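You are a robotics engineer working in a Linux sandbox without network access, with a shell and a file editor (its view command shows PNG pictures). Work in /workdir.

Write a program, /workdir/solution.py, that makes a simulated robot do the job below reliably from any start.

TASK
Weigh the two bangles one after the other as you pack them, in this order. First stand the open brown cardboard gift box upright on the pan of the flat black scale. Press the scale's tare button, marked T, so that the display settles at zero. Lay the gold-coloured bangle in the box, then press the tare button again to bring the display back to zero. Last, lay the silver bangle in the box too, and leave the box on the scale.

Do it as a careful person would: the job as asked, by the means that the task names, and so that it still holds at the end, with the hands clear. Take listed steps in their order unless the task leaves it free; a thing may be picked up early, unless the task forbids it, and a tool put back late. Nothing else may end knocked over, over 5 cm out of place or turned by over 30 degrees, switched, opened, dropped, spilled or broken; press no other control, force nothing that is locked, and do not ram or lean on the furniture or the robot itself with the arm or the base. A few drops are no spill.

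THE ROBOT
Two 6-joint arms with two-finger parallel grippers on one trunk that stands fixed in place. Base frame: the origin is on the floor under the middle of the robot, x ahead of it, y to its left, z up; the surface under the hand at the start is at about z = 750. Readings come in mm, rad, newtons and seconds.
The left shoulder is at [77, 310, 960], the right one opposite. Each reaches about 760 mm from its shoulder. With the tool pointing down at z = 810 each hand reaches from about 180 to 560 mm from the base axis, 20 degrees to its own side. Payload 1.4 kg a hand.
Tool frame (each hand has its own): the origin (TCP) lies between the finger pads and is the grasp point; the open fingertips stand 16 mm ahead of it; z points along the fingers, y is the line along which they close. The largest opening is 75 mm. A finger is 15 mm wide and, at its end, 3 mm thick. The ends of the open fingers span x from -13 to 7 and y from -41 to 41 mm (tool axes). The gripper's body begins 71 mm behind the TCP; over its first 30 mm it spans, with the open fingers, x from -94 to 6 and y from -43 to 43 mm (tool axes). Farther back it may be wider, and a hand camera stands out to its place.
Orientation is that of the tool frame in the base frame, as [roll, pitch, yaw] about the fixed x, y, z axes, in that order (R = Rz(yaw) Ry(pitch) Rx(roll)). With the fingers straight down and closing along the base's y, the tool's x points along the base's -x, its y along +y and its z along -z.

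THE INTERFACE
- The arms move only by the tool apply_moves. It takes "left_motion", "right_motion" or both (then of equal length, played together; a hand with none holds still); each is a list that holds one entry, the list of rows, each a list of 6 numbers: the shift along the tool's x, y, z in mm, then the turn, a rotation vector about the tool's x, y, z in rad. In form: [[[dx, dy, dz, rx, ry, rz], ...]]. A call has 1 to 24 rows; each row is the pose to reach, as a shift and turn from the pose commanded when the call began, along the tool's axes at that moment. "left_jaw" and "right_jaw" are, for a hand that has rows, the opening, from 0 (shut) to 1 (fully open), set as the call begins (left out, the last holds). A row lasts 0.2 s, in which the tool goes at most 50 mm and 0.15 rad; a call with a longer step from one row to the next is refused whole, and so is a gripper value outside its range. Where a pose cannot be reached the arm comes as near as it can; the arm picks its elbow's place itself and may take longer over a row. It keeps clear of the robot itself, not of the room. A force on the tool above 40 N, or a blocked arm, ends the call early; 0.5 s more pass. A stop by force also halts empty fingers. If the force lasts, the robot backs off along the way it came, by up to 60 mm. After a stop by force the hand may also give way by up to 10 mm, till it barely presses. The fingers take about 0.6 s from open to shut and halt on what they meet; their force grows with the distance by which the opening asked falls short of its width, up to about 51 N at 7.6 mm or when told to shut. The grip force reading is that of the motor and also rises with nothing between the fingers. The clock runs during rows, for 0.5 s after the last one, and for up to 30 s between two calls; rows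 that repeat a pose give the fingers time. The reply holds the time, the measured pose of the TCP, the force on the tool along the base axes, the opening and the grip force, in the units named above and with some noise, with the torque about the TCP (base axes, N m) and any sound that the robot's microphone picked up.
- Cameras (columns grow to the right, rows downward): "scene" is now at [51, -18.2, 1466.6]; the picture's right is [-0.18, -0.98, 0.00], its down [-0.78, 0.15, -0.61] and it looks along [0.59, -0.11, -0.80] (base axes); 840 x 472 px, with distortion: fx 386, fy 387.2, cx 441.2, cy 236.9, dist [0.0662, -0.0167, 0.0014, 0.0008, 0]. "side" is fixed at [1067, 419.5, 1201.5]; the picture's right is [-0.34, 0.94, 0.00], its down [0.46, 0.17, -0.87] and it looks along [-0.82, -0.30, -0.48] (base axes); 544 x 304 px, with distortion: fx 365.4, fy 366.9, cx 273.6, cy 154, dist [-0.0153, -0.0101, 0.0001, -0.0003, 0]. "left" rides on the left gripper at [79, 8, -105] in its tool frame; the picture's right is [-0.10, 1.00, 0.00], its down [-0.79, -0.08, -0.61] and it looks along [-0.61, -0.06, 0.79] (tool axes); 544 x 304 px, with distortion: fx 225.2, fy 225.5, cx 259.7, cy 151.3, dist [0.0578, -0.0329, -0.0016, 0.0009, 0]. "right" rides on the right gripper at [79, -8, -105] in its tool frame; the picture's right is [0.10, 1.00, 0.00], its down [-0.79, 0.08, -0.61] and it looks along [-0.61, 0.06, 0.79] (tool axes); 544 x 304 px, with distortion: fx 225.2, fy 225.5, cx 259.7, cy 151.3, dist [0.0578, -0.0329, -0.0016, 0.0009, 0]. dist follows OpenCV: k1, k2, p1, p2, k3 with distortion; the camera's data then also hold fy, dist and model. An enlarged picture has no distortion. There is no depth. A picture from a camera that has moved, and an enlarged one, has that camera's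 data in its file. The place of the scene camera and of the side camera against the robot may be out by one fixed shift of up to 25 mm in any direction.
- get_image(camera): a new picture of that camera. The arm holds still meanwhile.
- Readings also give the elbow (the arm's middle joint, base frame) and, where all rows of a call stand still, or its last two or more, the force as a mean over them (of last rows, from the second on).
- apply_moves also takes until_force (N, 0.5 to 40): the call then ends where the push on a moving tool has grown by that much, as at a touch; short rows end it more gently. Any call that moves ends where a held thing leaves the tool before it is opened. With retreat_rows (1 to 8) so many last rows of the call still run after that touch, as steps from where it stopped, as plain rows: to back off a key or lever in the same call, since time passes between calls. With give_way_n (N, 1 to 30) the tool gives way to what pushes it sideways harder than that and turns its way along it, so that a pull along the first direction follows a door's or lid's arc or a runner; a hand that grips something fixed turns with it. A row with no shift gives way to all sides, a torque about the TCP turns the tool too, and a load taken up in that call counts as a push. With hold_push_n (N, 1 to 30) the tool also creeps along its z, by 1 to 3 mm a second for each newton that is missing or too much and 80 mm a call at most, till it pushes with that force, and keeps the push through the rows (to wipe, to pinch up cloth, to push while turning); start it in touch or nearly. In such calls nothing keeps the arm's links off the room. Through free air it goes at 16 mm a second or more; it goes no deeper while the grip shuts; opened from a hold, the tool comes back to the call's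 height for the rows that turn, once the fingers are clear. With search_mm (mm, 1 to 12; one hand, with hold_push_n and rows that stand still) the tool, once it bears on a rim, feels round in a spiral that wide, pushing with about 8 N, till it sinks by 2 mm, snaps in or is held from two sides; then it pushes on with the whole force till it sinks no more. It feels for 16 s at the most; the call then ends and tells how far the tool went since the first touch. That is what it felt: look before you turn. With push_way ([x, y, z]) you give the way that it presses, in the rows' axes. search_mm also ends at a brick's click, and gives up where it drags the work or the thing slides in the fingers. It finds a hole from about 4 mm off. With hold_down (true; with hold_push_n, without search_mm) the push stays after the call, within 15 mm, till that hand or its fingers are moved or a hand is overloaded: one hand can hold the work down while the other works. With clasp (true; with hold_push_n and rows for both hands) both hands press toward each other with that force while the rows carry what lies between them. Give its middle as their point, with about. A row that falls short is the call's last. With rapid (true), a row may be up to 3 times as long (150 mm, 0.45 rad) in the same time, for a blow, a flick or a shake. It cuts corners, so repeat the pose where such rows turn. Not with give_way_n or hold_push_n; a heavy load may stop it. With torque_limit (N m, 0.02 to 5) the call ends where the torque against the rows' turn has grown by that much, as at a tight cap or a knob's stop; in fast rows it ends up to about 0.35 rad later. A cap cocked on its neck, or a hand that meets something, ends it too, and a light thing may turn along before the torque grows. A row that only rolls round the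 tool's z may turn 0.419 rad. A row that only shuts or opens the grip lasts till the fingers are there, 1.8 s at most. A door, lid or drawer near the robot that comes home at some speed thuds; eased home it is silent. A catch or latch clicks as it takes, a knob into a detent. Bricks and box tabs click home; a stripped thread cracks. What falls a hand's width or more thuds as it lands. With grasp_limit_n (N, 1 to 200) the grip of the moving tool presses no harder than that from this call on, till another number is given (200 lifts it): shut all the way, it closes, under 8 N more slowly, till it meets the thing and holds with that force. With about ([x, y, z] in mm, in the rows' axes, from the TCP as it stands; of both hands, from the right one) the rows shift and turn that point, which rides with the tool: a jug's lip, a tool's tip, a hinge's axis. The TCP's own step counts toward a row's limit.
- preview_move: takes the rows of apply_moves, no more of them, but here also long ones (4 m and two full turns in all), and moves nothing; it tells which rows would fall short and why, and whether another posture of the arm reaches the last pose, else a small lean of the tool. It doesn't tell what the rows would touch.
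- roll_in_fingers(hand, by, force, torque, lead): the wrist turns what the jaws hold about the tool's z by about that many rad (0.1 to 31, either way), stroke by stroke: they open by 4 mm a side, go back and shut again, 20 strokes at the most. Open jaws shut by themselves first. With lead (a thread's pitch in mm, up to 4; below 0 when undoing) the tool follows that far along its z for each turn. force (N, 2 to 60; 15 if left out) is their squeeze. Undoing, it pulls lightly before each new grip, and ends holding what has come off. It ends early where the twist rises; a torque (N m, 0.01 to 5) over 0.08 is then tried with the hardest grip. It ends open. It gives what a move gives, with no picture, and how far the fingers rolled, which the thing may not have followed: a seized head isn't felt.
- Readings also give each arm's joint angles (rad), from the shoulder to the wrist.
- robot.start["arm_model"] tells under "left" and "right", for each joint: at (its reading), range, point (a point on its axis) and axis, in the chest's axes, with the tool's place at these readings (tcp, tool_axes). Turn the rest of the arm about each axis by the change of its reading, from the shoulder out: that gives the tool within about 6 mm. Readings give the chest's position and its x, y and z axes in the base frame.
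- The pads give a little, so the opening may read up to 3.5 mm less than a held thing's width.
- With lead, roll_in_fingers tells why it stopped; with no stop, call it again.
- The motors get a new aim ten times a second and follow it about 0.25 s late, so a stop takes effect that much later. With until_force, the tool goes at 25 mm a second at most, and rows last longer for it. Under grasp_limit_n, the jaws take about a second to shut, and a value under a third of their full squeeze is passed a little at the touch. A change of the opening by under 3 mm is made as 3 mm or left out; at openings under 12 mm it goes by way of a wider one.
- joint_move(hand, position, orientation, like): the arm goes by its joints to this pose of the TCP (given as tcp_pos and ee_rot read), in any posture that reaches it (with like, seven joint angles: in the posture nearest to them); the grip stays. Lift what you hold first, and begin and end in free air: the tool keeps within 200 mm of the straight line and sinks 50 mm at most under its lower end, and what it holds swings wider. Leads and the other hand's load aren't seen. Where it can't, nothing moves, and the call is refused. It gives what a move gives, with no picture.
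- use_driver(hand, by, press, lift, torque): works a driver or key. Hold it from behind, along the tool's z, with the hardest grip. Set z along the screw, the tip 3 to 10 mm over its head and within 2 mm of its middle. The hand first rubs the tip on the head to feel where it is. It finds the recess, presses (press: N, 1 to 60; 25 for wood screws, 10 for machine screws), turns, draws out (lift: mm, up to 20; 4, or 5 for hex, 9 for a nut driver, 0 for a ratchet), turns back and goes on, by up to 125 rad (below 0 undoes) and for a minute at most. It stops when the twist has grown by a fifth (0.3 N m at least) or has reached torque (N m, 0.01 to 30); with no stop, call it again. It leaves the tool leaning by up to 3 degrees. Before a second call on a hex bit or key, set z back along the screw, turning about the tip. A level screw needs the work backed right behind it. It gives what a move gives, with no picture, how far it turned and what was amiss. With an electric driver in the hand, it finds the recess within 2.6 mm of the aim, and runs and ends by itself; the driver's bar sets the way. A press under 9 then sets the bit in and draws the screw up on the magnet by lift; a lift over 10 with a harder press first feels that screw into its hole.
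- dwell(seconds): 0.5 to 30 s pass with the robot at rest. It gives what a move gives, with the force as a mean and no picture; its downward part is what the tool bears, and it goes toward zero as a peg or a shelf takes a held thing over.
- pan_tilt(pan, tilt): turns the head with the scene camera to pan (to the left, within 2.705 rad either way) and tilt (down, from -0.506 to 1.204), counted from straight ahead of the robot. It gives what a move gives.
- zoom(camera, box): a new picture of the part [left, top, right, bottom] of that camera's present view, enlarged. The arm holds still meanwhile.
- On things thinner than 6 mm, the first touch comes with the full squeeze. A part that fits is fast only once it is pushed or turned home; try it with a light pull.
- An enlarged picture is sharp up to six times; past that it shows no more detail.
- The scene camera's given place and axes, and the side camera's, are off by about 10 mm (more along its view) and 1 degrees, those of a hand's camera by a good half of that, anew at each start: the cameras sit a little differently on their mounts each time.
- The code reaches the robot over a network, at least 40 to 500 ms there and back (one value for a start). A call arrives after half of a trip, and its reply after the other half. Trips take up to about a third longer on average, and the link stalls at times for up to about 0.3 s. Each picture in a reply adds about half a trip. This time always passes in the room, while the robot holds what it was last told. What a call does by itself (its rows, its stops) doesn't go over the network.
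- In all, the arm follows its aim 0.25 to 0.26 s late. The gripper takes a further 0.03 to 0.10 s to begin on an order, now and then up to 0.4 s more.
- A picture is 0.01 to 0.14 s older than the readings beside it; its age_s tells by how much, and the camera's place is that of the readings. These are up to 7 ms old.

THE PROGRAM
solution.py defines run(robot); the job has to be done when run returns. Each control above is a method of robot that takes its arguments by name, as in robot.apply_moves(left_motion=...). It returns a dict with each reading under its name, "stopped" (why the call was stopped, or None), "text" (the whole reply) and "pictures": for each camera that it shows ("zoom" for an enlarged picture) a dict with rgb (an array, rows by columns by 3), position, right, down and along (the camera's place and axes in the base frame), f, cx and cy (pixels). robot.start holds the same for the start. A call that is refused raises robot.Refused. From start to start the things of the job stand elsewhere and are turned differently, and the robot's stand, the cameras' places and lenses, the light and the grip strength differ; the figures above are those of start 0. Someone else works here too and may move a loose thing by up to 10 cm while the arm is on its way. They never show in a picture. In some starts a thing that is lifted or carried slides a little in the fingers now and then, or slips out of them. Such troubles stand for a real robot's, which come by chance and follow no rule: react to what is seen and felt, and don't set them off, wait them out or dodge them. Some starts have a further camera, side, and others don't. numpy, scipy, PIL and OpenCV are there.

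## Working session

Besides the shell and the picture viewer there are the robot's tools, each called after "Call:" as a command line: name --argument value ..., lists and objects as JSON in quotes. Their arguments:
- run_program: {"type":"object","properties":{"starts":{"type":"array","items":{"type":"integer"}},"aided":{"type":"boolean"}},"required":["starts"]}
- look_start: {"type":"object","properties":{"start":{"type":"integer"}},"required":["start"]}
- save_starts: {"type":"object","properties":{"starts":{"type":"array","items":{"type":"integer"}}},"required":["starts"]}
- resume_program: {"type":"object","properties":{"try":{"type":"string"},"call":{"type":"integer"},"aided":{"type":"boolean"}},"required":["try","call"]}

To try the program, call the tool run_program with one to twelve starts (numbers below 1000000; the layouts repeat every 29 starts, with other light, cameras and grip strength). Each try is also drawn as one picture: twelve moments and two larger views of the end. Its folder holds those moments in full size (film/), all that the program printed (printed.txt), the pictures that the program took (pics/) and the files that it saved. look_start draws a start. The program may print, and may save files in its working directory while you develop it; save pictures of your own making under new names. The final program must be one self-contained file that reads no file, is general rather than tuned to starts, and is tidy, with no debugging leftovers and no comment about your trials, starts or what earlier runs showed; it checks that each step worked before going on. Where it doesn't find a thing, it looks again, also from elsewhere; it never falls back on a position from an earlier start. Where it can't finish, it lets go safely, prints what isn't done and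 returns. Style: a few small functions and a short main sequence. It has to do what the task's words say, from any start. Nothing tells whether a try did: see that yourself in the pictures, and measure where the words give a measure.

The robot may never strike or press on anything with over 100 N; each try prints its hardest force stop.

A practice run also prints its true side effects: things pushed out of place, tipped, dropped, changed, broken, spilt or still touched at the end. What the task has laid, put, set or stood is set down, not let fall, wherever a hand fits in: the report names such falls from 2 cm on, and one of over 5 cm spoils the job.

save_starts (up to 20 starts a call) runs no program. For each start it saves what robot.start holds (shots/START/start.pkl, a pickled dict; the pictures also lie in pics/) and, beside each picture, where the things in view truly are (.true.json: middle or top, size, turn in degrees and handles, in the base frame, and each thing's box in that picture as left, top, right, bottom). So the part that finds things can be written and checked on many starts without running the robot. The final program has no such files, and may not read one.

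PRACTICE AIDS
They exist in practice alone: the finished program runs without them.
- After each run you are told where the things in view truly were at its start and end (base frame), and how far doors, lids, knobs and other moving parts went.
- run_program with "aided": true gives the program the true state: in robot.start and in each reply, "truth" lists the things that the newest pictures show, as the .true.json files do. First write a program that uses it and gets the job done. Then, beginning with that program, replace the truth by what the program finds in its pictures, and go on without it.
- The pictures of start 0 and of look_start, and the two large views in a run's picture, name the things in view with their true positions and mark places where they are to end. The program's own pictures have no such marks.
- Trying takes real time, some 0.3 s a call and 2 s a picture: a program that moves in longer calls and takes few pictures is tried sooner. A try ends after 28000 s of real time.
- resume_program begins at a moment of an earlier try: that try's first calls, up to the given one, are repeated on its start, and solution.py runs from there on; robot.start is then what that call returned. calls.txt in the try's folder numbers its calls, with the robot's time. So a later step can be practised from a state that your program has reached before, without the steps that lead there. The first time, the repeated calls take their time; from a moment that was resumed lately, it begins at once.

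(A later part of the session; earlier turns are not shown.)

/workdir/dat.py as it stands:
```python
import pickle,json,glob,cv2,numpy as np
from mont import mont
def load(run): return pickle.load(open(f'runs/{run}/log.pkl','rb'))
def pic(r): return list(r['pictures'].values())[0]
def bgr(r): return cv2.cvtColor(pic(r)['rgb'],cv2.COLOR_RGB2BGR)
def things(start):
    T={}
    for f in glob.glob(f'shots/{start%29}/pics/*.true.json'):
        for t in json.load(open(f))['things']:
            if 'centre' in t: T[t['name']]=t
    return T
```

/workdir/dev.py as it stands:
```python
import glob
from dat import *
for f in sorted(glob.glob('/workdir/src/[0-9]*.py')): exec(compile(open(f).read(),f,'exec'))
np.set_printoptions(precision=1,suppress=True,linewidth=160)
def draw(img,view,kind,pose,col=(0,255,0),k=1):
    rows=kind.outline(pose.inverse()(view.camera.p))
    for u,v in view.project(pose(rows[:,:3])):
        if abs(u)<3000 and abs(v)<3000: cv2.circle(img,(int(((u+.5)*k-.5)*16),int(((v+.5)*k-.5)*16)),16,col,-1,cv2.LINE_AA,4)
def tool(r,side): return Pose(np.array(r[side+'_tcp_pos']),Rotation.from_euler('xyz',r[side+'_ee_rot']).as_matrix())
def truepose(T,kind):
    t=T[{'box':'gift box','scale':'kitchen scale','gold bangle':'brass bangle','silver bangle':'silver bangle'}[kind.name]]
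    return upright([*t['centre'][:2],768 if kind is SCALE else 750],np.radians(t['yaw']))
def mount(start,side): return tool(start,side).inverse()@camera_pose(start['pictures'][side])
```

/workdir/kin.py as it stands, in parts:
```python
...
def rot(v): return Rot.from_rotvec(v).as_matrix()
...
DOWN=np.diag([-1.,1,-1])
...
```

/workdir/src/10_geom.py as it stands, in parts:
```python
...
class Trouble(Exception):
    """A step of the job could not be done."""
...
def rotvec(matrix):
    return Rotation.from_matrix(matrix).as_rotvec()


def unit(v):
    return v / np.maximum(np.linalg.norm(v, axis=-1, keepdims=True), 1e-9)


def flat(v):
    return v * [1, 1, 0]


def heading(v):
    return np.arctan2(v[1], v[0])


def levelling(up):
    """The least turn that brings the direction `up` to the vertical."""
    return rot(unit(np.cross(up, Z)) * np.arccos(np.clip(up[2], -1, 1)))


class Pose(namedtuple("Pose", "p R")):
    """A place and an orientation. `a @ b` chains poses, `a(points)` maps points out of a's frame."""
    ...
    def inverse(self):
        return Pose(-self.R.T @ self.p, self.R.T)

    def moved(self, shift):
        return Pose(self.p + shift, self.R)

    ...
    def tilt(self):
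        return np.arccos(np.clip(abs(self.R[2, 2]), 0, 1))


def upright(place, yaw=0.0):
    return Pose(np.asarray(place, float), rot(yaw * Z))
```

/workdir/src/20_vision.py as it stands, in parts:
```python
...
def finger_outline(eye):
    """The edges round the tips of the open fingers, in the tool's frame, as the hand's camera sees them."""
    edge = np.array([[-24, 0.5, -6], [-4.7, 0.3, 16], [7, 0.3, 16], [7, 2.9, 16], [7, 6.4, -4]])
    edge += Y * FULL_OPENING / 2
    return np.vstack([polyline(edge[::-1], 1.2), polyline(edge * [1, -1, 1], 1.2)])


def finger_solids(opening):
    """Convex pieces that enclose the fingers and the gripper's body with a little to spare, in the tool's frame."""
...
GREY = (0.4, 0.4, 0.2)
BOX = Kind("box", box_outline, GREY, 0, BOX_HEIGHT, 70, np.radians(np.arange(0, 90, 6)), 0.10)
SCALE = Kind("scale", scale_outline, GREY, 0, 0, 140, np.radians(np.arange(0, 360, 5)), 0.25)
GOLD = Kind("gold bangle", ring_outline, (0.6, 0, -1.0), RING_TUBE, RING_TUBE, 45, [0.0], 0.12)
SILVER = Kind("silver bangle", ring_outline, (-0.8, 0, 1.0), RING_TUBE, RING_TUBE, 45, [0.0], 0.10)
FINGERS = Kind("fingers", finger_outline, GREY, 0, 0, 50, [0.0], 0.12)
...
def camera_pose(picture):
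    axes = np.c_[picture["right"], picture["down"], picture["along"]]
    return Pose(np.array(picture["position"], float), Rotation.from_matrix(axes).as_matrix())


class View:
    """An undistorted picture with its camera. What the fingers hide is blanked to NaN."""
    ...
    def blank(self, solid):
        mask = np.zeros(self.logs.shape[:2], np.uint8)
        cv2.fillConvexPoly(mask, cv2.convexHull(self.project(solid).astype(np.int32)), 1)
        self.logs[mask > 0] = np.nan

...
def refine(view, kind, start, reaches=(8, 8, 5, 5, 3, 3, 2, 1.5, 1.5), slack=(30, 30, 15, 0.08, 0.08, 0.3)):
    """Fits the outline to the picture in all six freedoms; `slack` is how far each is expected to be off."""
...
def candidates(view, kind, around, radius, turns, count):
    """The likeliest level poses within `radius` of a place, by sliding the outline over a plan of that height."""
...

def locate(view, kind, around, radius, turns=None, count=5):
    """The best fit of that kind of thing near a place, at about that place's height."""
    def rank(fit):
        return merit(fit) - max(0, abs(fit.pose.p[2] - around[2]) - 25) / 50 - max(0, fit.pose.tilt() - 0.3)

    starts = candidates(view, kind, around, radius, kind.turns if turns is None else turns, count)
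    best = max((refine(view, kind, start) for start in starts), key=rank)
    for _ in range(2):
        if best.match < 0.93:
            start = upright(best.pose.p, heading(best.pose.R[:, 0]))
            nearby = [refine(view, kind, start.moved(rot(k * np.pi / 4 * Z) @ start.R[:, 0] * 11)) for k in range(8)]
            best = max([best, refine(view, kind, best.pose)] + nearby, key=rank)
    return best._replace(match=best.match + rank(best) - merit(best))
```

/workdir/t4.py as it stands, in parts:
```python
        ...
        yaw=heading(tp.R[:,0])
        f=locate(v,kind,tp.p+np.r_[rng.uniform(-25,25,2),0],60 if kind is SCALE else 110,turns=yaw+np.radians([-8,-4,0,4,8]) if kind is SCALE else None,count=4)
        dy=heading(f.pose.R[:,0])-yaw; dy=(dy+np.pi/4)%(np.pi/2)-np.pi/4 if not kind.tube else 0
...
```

```bash
cd /workdir; cat > src/30_arm.py <<'E'
# ---------------------------------------------------------------- arms and cameras

JOINTS = [0, 1, 3, 4, 5, 6]
HAND_HULL = np.array([[x, y, z] for x in (-94, 6) for y in (-46, 46) for z in (-71, -110)]
                     + [[x, y, z] for x in (62, 100) for y in (-25, 25) for z in (-88, -128)], float)
SHELF_FRONT, SHELF_TOP = 165.0, 915.0


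def pointing(facing, pitch=0.0, roll=0.0):
    """Fingers down with the camera looking along `facing`; pitch leans them that way, roll toward the tool's y."""
    return rot(facing * Z) @ rot(roll * X) @ rot(-pitch * Y) @ DOWN


def enlarged(robot, name, picture, camera, points):
    """An enlarged picture of the part of a camera's view that holds these points."""
    q = camera.inverse()(points)
    at = picture["f"] * q[:, :2] / np.maximum(q[:, 2:], 20) + [picture["cx"], picture["cy"]]
    frame = np.array(picture["rgb"].shape[1::-1], float)
    low, high = np.clip(at.min(axis=0), 0, frame), np.clip(at.max(axis=0), 0, frame)
    size = frame * np.clip(np.max((high - low) / frame), 1 / 6, 1)
    corner = np.clip((low + high - size) / 2, 0, frame - size)
    return robot.zoom(camera=name, box=[int(v) for v in np.r_[corner, corner + size]])["pictures"]["zoom"]


def disc(centre, radius):
    return np.array([centre + rot(k * np.pi / 4 * Z) @ X * radius for k in range(8)])


class Hand:
    """One arm with its gripper and camera.

    The joints are soft, so every move is asked relative to the pose last read. `lean` is the turn from the
    orientation that is read to the true one, as last seen against something level.
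    """

    def __init__(self, robot, side):
        self.robot, self.side = robot, side
        model, chest = robot.start["arm_model"][side], np.array(robot.start["chest position"])
        self.zero, self.limits = np.array(model["at"])[JOINTS], np.array(model["range"])[JOINTS]
        self.points, self.axes = np.array(model["point"])[JOINTS] + chest, unit(np.array(model["axis"])[JOINTS])
        self.home = Pose(model["tcp"] + chest, Rotation.from_matrix(np.transpose(model["tool_axes"])).as_matrix())
        self.base, self.lean = flat(self.points[0]), np.eye(3)
        self.note(robot.start)
        self.picture = robot.start["pictures"][side]
        self.mount = self.pose.inverse() @ camera_pose(self.picture)
        self.calibrated = False

    def note(self, reply):
        self.read = Pose(np.array(reply[self.side + "_tcp_pos"]),
                         Rotation.from_euler("xyz", reply[self.side + "_ee_rot"]).as_matrix())
        self.joints = np.array(reply[self.side + "_joint angles"])[JOINTS]
        self.opening, self.stopped = reply[self.side + "_width"], reply["stopped"]
        self.force = np.array(reply[self.side + "_force"])

    @property
    def pose(self):
        return Pose(self.read.p, self.lean @ self.read.R)

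    def forward(self, q):
        """Tool places, orientations and Jacobians for rows of joint angles."""
        R, t, axes, points = np.tile(np.eye(3), (len(q), 1, 1)), np.zeros((len(q), 3)), [], []
        for axis, point, angle in zip(self.axes, self.points, (q - self.zero).T):
            axes.append(R @ axis)
            points.append(R @ point + t)
            R = R @ Rotation.from_rotvec(np.outer(angle, axis)).as_matrix()
            t = points[-1] - R @ point
        p, axes = R @ self.home.p + t, np.stack(axes, axis=1)
        swing = np.cross(axes, p[:, None] - np.stack(points, axis=1))
        return p, R @ self.home.R, np.concatenate([swing, 200 * axes], axis=2)

    def solve(self, poses):
        """Joint angles that come nearest to these poses, and by how many mm they miss."""
        p, R = np.array([pose.p for pose in poses]), self.lean.T @ np.array([pose.R for pose in poses])
        bearing = np.arctan2(*(p - self.base).T[1::-1])
        twist = (bearing - np.arctan2(R[:, 1, 1], R[:, 0, 1]) + 1.5 * np.pi) % (2 * np.pi) - np.pi
        q = np.tile([0, 0.7, 1.3, 0.9, np.pi / 2, 0], (len(p), 1))
        q[:, 0], q[:, 5] = bearing * self.axes[0, 2], twist * self.axes[0, 2]
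        for _ in range(25):
            q = np.clip(q, self.limits[:, 0] + 0.03, self.limits[:, 1] - 0.03)
            q[:, 2] = np.maximum(q[:, 2], 0.45)
            at, turned, slopes = self.forward(q)
            miss = np.c_[p - at, 200 * rotvec(R @ turned.transpose(0, 2, 1))]
            change = np.linalg.solve(slopes @ slopes.transpose(0, 2, 1) + 30 * np.eye(6), slopes @ miss[..., None])[..., 0]
            solved, q = q, q + change / np.maximum(1, np.abs(change).max(axis=1, keepdims=True) / 0.4)
        return solved, np.linalg.norm(miss, axis=1)

    def strain(self, poses):
        """A cost for each pose: 0 if easy, more near the arm's limits, infinite if out of reach or in the way."""
        q, miss = self.solve(poses)
        room = np.minimum(q - self.limits[:, 0], self.limits[:, 1] - q)[:, [0, 1, 3, 4, 5]].min(axis=1)
        hull = np.array([pose(HAND_HULL) for pose in poses])
        shelf = np.maximum(hull[..., 0] - SHELF_FRONT, hull[..., 2] - SHELF_TOP).min(axis=1)
        table = hull[..., 2].min(axis=1) - TABLE_Z - SCALE_HEIGHT
        cost = (40 * np.maximum(0, 0.85 - q[:, 2]) + 60 * np.maximum(0, 0.2 - room)
                + 0.5 * np.maximum(0, 40 - shelf) + np.maximum(0, 20 - table))
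        return np.where((miss < 1) & (shelf > 0) & (table > 3), cost, np.inf)

    def play(self, poses, opening=None, **options):
        """Runs through the poses, a row each; false if the move was stopped."""
        for first in range(0, len(poses), 24):
            back = self.pose.inverse()
            rows = [np.r_[step.p, rotvec(step.R)].tolist() for step in (back @ pose for pose in poses[first:first + 24])]
            order = {self.side + "_motion": [rows], **options}
            if opening is not None:
                order[self.side + "_jaw"] = opening / FULL_OPENING
            self.note(self.robot.apply_moves(**order))
            if self.stopped:
                return False
        return True

    def go(self, goal, stride=20.0, **options):
        """A straight move with `stride` mm to a row."""
        start, turn = self.pose, rotvec(goal.R @ self.pose.R.T)
        n = int(max(np.linalg.norm(goal.p - start.p) / stride, np.linalg.norm(turn) / 0.08)) + 1
        return self.play([Pose(start.p + (goal.p - start.p) * k / n, rot(turn * k / n) @ start.R)
                          for k in range(1, n + 1)], **options)

    def settle(self, goal, within=1.5):
        """Nudges the tool until its reading agrees with the goal."""
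        for _ in range(3):
            if np.linalg.norm(goal.p - self.pose.p) < within or not self.go(goal):
                break
        return not self.stopped

    def grip(self, opening, rows=3, **options):
        return self.play([self.pose] * rows, opening, **options)

    def route(self, goal):
        """Poses along the way that the joints take to the goal, with the height changing evenly."""
        share = np.linspace(0, 1, 200)
        p, R, _ = self.forward(self.joints + np.outer(share, self.solve([goal])[0][0] - self.joints))
        p += np.outer(1 - share, self.read.p - p[0])
        p[:, 2] = np.linspace(p[0, 2], p[-1, 2], len(p))
        return [Pose(place, self.lean @ turned) for place, turned in zip(p, R)]

    def follow(self, route, stride=35.0, **options):
        """Plays a finely drawn route in rows of about `stride` mm, easing in and out."""
        length = np.cumsum([0] + [max(np.linalg.norm(b.p - a.p), 380 * np.linalg.norm(rotvec(a.R.T @ b.R)))
                                  for a, b in zip(route, route[1:])])
        n = int(1.2 * length[-1] / stride) + 1
        share = np.arange(1, n + 1) / n
        marks = (share - 0.2 * np.sin(2 * np.pi * share) / (2 * np.pi)) * length[-1]
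        return self.play([route[k] for k in np.minimum(np.searchsorted(length, marks), len(route) - 1)], **options)

    def travel(self, goal, **options):
        """Takes the empty hand to a pose, well above the things on the way."""
        route = self.route(goal)
        places = np.array([pose.p for pose in route])
        away = np.minimum(*(np.linalg.norm(flat(places - end), axis=1) for end in places[[0, -1]]))
        lift = np.clip(TABLE_Z + 130 - places[:, 2], 0, 0.7 * away)
        if not self.follow([pose.moved(up * Z) for pose, up in zip(route, lift)], **options):
            raise Trouble(f"the {self.side} arm was stopped on its way: {self.stopped}")

    def rise(self, height):
        """Lifts the tool to that height, drawing it in a little where the arm is nearly straight."""
        inward = unit(flat(self.base - self.pose.p)) * (0.25 if self.joints[2] < 1 else 0)
        for _ in range(2):
            if height - self.pose.p[2] > 5:
                self.go(self.pose.moved((Z + inward) * (height - self.pose.p[2])))

    def park(self):
        """Folds the arm away to its own side, out of the head camera's view."""
        bearing = 1.2 * np.sign(self.base[1])
        goal = Pose(self.base + rot(bearing * Z) @ X * 230 + (TABLE_Z + 250) * Z, pointing(bearing))
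        if np.linalg.norm(goal.p - self.pose.p) > 30:
            self.rise(TABLE_Z + 100)
            self.travel(goal, opening=FULL_OPENING)

    def calibrate(self):
        """Finds where the camera really sits on the hand, from a picture of the open fingertips."""
        rows = finger_outline(None)
        around = np.vstack([rows[:, :3] + 14 * way for way in (X, -X, Y, -Y)])
        view = View(enlarged(self.robot, self.side, self.picture, self.mount, around), self.mount)
        fit = max((refine(view, FINGERS, upright(depth * self.mount.R[:, 2]), (10, 10, 8, 5, 5, 3, 3, 2, 1.5, 1, 1),
                          (4, 4, 6, 0.01, 0.01, 0.01)) for depth in (0, -12, 12)), key=merit)
        if fit.match > 0.8:
            self.mount, self.calibrated = fit.pose.inverse() @ self.mount, True

    def view(self, points):
        camera = self.pose @ self.mount
        view = View(enlarged(self.robot, self.side, self.picture, camera, points), camera)
        for solid in finger_solids(self.opening):
            view.blank(self.pose(solid))
        return view

    def level(self, pose):
        """Takes a thing that was just seen to be level, and corrects `lean` by it."""
        if pose.tilt() > 0.16:
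            return pose
        turn = levelling(pose.R[:, 2])
        self.lean = turn @ self.lean
        return pose.turned(turn, self.pose.p)

    def see(self, kind, expected, radius):
        """The pose of a thing within `radius` of where it is expected, or None."""
        view = self.view(disc(expected.p + kind.level * Z, kind.size + min(radius, 60)))
        fit = find(view, kind, expected, radius)
        return self.level(fit.pose) if believable(fit) else None


class Head:
    """The scene camera, levelled and set to the table's height by the scale once that is found."""

    def __init__(self, robot):
        self.robot, self.picture = robot, robot.start["pictures"]["scene"]
        self.lean, self.shift, self.aim = np.eye(3), np.zeros(3), None

    def turn(self, pan, tilt):
        if self.aim != (pan, tilt):
            self.robot.pan_tilt(pan=float(pan), tilt=float(tilt))
            self.aim = (pan, tilt)
        height, width = self.picture["rgb"].shape[:2]
        picture = self.robot.zoom(camera="scene", box=[0, 0, width, height])["pictures"]["zoom"]
        self.read = camera_pose(picture)
        return View(picture, self.camera)

    @property
    def camera(self):
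        return Pose(self.read.p + self.shift, self.lean @ self.read.R)

    def view(self, points):
        return View(enlarged(self.robot, "scene", self.picture, self.camera, points), self.camera)

    def see(self, kind, expected, radius):
        fit = find(self.view(disc(expected.p + kind.level * Z, kind.size + radius)), kind, expected, radius)
        return fit.pose if believable(fit) else None

    def search(self, kind, heights, near):
        """Looks over the table for a thing, turning the head to other sides if need be."""
        pan = round(heading(near), 1)
        for aim in ((pan, 0.95), (pan + 0.7, 1.05), (pan - 0.7, 1.05)):
            view = self.turn(*aim)
            fits = [refine(view, kind, start) for z in heights
                    for start in candidates(view, kind, np.array([480.0, 150.0, z]), 620, kind.turns, 8)]
            for fit in sorted(fits, key=merit, reverse=True)[:4]:
                pose = self.see(kind, fit.pose, 25) if fit.match > 0.25 else None
                if pose is not None:
                    return pose
        raise Trouble(f"the {kind.name} is nowhere to be seen")

    def level(self, scale):
        turn = levelling(scale.R[:, 2])
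        scale = scale.turned(turn, self.camera.p)
        shift = (TABLE_Z + SCALE_HEIGHT - scale.p[2]) * Z
        self.lean, self.shift = turn @ self.lean, self.shift + shift
        return scale.moved(shift)


E
python3 - <<'E'
s=open('src/20_vision.py').read()
s+='''def find(view, kind, expected, radius):
    """Tries the expected pose first, and searches round it if the thing isn't plainly there."""
    fit = refine(view, kind, expected)
    if fit.match > 0.9 and fit.seen > 0.5:
        return fit
    turns = heading(expected.R[:, 0]) + np.radians([-8, -4, 0, 4, 8]) if kind is SCALE else kind.turns
    return max(fit, locate(view, kind, expected.p, radius, turns), key=merit)


def believable(fit):
    return fit.match > 0.65 and fit.seen > 0.35


def shows_zero(view, scale):
    """Whether the display reads nought: True, False, or None if it can't be read."""
    plan = view.plan(GREY, scale @ upright(DISPLAY), 28, 11, 0.25)[::-1]
    if not np.isfinite(plan).all():
        return None
    ink = cv2.morphologyEx(plan, cv2.MORPH_BLACKHAT, np.ones((21, 21)))
    ink = ink / np.maximum(cv2.dilate(ink, np.ones((89, 41))), 0.3)
    outlines, links = cv2.findContours((ink > 0.5).astype(np.uint8), cv2.RETR_CCOMP, cv2.CHAIN_APPROX_SIMPLE)
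    boxes = [cv2.boundingRect(outline) for outline in outlines]
    glyphs = sorted((box[0], k) for k, box in enumerate(boxes) if links[0, k, 3] < 0 and box[3] > 30)
    if len(glyphs) < 2:
        return None
    first = glyphs[0][1]
    holes = [box[3] for k, box in enumerate(boxes) if links[0, k, 3] == first]
    return len(glyphs) == 2 and max(holes, default=0) > 0.55 * boxes[first][3]


'''
s=s.replace("def locate(view, kind, around, radius, turns=None, count=5):","def locate(view, kind, around, radius, turns, count=5):").replace("kind.turns if turns is None else turns","turns")
open('src/20_vision.py','w').write(s)
s=open('t4.py').read().replace("if kind is SCALE else None","if kind is SCALE else kind.turns"); open('t4.py','w').write(s)
E
cat > src/40_plan.py <<'E'
# ---------------------------------------------------------------- grasps and where to set things down

# side: the thing's middle lies toward the tool's +y (1) or -y (-1); pitch: the fingers' lean along the wall they pinch.
Hold = namedtuple("Hold", "side pitch")
BOX_OPENING, RING_OPENING = 24.0, 24.0


def pinch(kind, hold, facing, roll=0.0):
    """The tool's pose in a thing's frame when the fingers straddle its wall; a roll leans them toward its middle."""
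    R = pointing(0, hold.pitch, hold.side * roll)
    if kind is BOX:
        low = (BOX_OPENING / 2 + 3) * np.sin(roll) + 6 * np.sin(hold.pitch)
        tip = np.array([0, -hold.side * (BOX_HALF - BOX_WALL / 2 - 8 * np.tan(roll)), low + max(3, 8 - 12 * roll)])
    else:
        tip = np.array([0, -hold.side * RING_RADIUS, 6 * np.sin(hold.pitch)])
    return upright(0 * Z, facing) @ Pose(tip - R @ TIP, R)


def tipped(tool, hold, roll):
    """The tool rolled about its fingertips so that the far side of what it holds is raised."""
    return tool.turned(rot(np.cross(tool.R[:, 1], Z) * hold.side * roll), tool(TIP))


def cheapest(hand, options):
    """Of (cost, tool pose, ...) options, the best with the arm's strain added, or None if none can be reached."""
    costs = hand.strain([option[1] for option in options]) + [option[0] for option in options]
    best = int(np.argmin(costs))
    return (costs[best],) + tuple(options[best][1:]) if np.isfinite(costs[best]) else None


def box_picks(box, hold):
    return [(0.3 * degrees + 3 * (degrees > 0), box @ grasp, grasp)
            for wall in range(4) for degrees in range(0, 55, 5)
            for grasp in [pinch(BOX, hold, wall * np.pi / 2, np.radians(degrees))]]


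def box_settings(scale, hold, packer):
    """Ways to stand the box on the pan; they favour a corner toward the arm that is to pack it."""
    pan, grasp = scale(PAN), pinch(BOX, hold, 0)
    toward = flat(packer.base - pan)
    stretch = np.clip((np.linalg.norm(toward) - 480) / 60, 0, 1)
    options = []
    for yaw in np.radians(np.arange(0, 360, 7.5)):
        box = upright(pan + 6 * stretch * unit(toward), yaw)
        skew = np.degrees(abs((yaw - heading(toward)) % (np.pi / 2) - np.pi / 4))
        options += [(0.3 * stretch * skew + 0.8 * degrees, tipped(box @ grasp, hold, np.radians(degrees)), box, np.radians(degrees))
                    for degrees in (0, 5, 10, 15)]
    return options


def ring_picks(ring, hold, others):
    """Ways round a bangle; they favour room for the outer finger from the `others`, each (kind, pose)."""
    options = []
    for facing in np.radians(np.arange(0, 360, 10)):
        grasp = pinch(GOLD, hold, facing)
        finger = (ring @ grasp)([[x, -hold.side * (RING_OPENING / 2 + 4), 16] for x in (7, -5, -18)])
        gaps = [50.0]
        for kind, pose in others:
            at = np.abs(pose.inverse()(finger)[:, :2])
            gaps.append(np.min((at - (85, 110)).max(axis=1) if kind is SCALE else np.linalg.norm(at, axis=1) - 37))
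        options.append((2 * max(0, 15 - min(gaps)), ring @ grasp, grasp))
    return options


def ring_settings(box, hold):
    """Ways to lay a bangle in the box with the outer finger in a corner, where there is room for it."""
    options = []
    for corner in np.arange(4) * np.pi / 2 + np.pi / 4:
        for skew in (-20, -10, 0, 10):
            ring = box @ upright(rot(corner * Z) @ Y * hold.side * 1.5 + BOX_WALL * Z, corner + hold.side * np.radians(skew))
            options += [(0.4 * abs(skew + 5) + degrees, tipped(ring @ pinch(GOLD, hold, 0), hold, np.radians(degrees)), ring, np.radians(degrees))
                        for degrees in range(0, 21, 2)]
    return options


def plan_transfer(hands, holds, picks, settings):
    """The hand and hold for which both the pick and the setting down are easiest."""
    plans = []
    for hand in hands:
        for hold in holds:
            pick = cheapest(hand, picks(hold))
            setting = pick and cheapest(hand, settings(hold))
            if setting:
                plans.append((pick[0] + setting[0] + 8 * hold.pitch, hand, hold))
    if not plans:
        raise Trouble("it is out of reach")
    return min(plans, key=lambda plan: plan[0])[1:]


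E
cat > t7.py <<'E'
from dev import *
import time
class Rb: pass
for s in range(29):
    rb=Rb(); rb.start=pickle.load(open(f'shots/{s}/start.pkl','rb')); T=things(s)
    H=[Hand(rb,'left'),Hand(rb,'right')]
    sc,box,g,sv=[truepose(T,k) for k in (SCALE,BOX,GOLD,SILVER)]
    t0=time.time()
    packer=min(H,key=lambda h:max(np.linalg.norm(flat(p-h.base)) for p in (sc(PAN),g.p,sv.p)))
    h,hold=plan_transfer(H,[Hold(sd,np.radians(p)) for sd in (1,-1) for p in range(0,45,5)],lambda ho:box_picks(box,ho),lambda ho:box_settings(sc,ho,packer))
    a=cheapest(h,box_picks(box,hold)); b=cheapest(h,box_settings(sc,hold,packer))
    rl=lambda P:np.degrees(np.arcsin(abs(P.R[2,1])))
    o=f'{s} box {h.side[0]} side {hold.side} pitch {np.degrees(hold.pitch):.0f} pick {a[0]:.0f} roll {rl(a[1]):.0f} set {b[0]:.0f} roll {rl(b[1]):.0f} q3 {h.solve([a[1],b[1]])[0][:,2].round(2).tolist()}'
    for r,ot in ((g,sv),(sv,g)):
        pk=lambda ho:ring_picks(r,ho,[(SCALE,sc),(GOLD,ot)])
        h,hold=plan_transfer(H,[Hold(1,0),Hold(-1,0)],pk,lambda ho:ring_settings(b[2],ho))
        c=cheapest(h,pk(hold)); d=cheapest(h,ring_settings(b[2],hold))
        o+=f' | {h.side[0]} {hold.side} {c[0]:.0f} {d[0]:.0f} roll {rl(d[1]):.0f} q6 {h.solve([d[1]])[0][0,5]:.1f}'
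    print(o,f't{time.time()-t0:.1f}')
E
python3 t7.py
```

```text
0 box l side -1 pitch 30 pick 9 roll 15 set 1 roll 0 q3 [0.82, 0.92] | r 1 0 2 roll 0 q6 1.6 | r 1 0 2 roll 0 q6 1.6 t1.1
1 box l side -1 pitch 5 pick 10 roll 25 set 0 roll 0 q3 [0.86, 0.9] | l -1 0 2 roll 0 q6 1.6 | l 1 0 2 roll 0 q6 -1.7 t1.1
2 box l side -1 pitch 20 pick 0 roll 0 set 1 roll 0 q3 [1.06, 0.87] | l 1 0 7 roll 2 q6 -1.9 | r -1 0 9 roll 6 q6 -1.8 t1.3
3 box l side 1 pitch 30 pick 10 roll 20 set 6 roll 5 q3 [0.83, 0.83] | r 1 0 2 roll 0 q6 1.6 | r 1 0 2 roll 0 q6 1.6 t1.1
4 box l side 1 pitch 30 pick 9 roll 20 set 1 roll 0 q3 [0.85, 0.93] | r 1 0 9 roll 6 q6 1.7 | r 1 0 9 roll 6 q6 1.7 t1.0
5 box l side -1 pitch 35 pick 0 roll 0 set 1 roll 0 q3 [0.98, 1.03] | r -1 0 12 roll 10 q6 -1.7 | r -1 0 12 roll 10 q6 -1.7 t1.5
6 box l side 1 pitch 15 pick 0 roll 0 set 0 roll 0 q3 [0.89, 0.93] | l 1 0 2 roll 0 q6 -1.9 | r 1 0 2 roll 0 q6 1.7 t1.5
7 box l side 1 pitch 0 pick 9 roll 20 set 1 roll 0 q3 [0.93, 0.9] | r 1 0 2 roll 0 q6 0.6 | r 1 0 2 roll 0 q6 0.6 t1.5
8 box l side -1 pitch 30 pick 0 roll 0 set 1 roll 0 q3 [1.14, 0.92] | r 1 0 2 roll 0 q6 1.6 | r 1 0 2 roll 0 q6 1.6 t1.3
9 box l side -1 pitch 30 pick 14 roll 30 set 1 roll 0 q3 [1.0, 0.92] | r 1 0 2 roll 0 q6 1.6 | r 1 0 2 roll 0 q6 1.6 t1.1
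10 box l side 1 pitch 25 pick 0 roll 0 set 0 roll 0 q3 [1.0, 1.47] | l -1 0 2 roll 0 q6 1.3 | r 1 0 2 roll 0 q6 1.7 t1.1
11 box l side -1 pitch 0 pick 0 roll 0 set 0 roll 0 q3 [1.12, 1.0] | r 1 0 2 roll 0 q6 1.8 | r 1 0 2 roll 0 q6 1.8 t1.5
12 box l side -1 pitch 30 pick 10 roll 25 set 0 roll 0 q3 [0.85, 1.38] | r 1 0 2 roll 0 q6 1.7 | l 1 0 2 roll 0 q6 -1.9 t1.4
13 box l side 1 pitch 20 pick 0 roll 0 set 0 roll 0 q3 [0.95, 0.97] | r 1 0 2 roll 0 q6 1.7 | r 1 0 2 roll 0 q6 1.7 t1.2
14 box l side 1 pitch 5 pick 11 roll 25 set 0 roll 0 q3 [0.83, 0.93] | l 1 0 2 roll 0 q6 -1.7 | l -1 0 2 roll 0 q6 1.6 t1.2
15 box l side 1 pitch 30 pick 8 roll 15 set 1 roll 0 q3 [0.84, 0.93] | r 1 0 9 roll 6 q6 1.7 | r 1 0 9 roll 6 q6 1.7 t1.1
16 box l side 1 pitch 30 pick 0 roll 0 set 0 roll 0 q3 [0.91, 1.08] | l -1 0 2 roll 0 q6 1.6 | l 1 0 2 roll 0 q6 -1.7 t1.2
17 box l side 1 pitch 25 pick 0 roll 0 set 1 roll 0 q3 [0.9, 0.88] | r 1 0 9 roll 6 q6 1.7 | r 1 0 9 roll 6 q6 1.7 t1.2
18 box l side 1 pitch 35 pick 0 roll 0 set 1 roll 0 q3 [0.98, 0.98] | r 1 0 9 roll 6 q6 1.7 | r 1 0 9 roll 6 q6 1.7 t1.5
19 box l side 1 pitch 35 pick 0 roll 0 set 1 roll 0 q3 [0.92, 0.97] | r 1 0 9 roll 6 q6 1.7 | r 1 0 9 roll 6 q6 1.7 t1.2
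20 box l side 1 pitch 0 pick 0 roll 0 set 0 roll 0 q3 [1.48, 2.13] | l -1 1 2 roll 0 q6 0.6 | l 1 0 2 roll 0 q6 0.5 t1.1
21 box l side 1 pitch 35 pick 1 roll 0 set 0 roll 0 q3 [0.82, 1.16] | r 1 0 2 roll 0 q6 1.7 | r 1 0 2 roll 0 q6 1.7 t1.1
22 box l side -1 pitch 0 pick 0 roll 0 set 0 roll 0 q3 [1.14, 1.55] | l 1 0 2 roll 0 q6 0.5 | l 1 0 2 roll 0 q6 0.5 t1.1
23 box l side 1 pitch 25 pick 18 roll 40 set 9 roll 10 q3 [0.76, 0.84] | r -1 0 12 roll 10 q6 -1.7 | r -1 0 12 roll 10 q6 -1.7 t0.9
24 box l side -1 pitch 30 pick 18 roll 35 set 1 roll 0 q3 [0.96, 0.92] | r 1 0 2 roll 0 q6 1.6 | r 1 0 2 roll 0 q6 1.6 t1.1
25 box l side -1 pitch 5 pick 14 roll 35 set 0 roll 0 q3 [0.93, 0.9] | l 1 0 2 roll 0 q6 -1.7 | r -1 0 10 roll 4 q6 -1.9 t1.1
26 box l side -1 pitch 0 pick 0 roll 0 set 0 roll 0 q3 [0.95, 1.0] | r 1 0 2 roll 0 q6 1.8 | r 1 0 2 roll 0 q6 1.8 t1.2
27 box l side 1 pitch 0 pick 9 roll 20 set 0 roll 0 q3 [0.87, 0.87] | r 1 0 2 roll 0 q6 1.4 | l 1 0 2 roll 0 q6 -1.7 t1.1
28 box l side 1 pitch 30 pick 9 roll 20 set 1 roll 0 q3 [0.88, 0.93] | r 1 0 9 roll 6 q6 1.7 | r 1 0 9 roll 6 q6 1.7 t1.0
```

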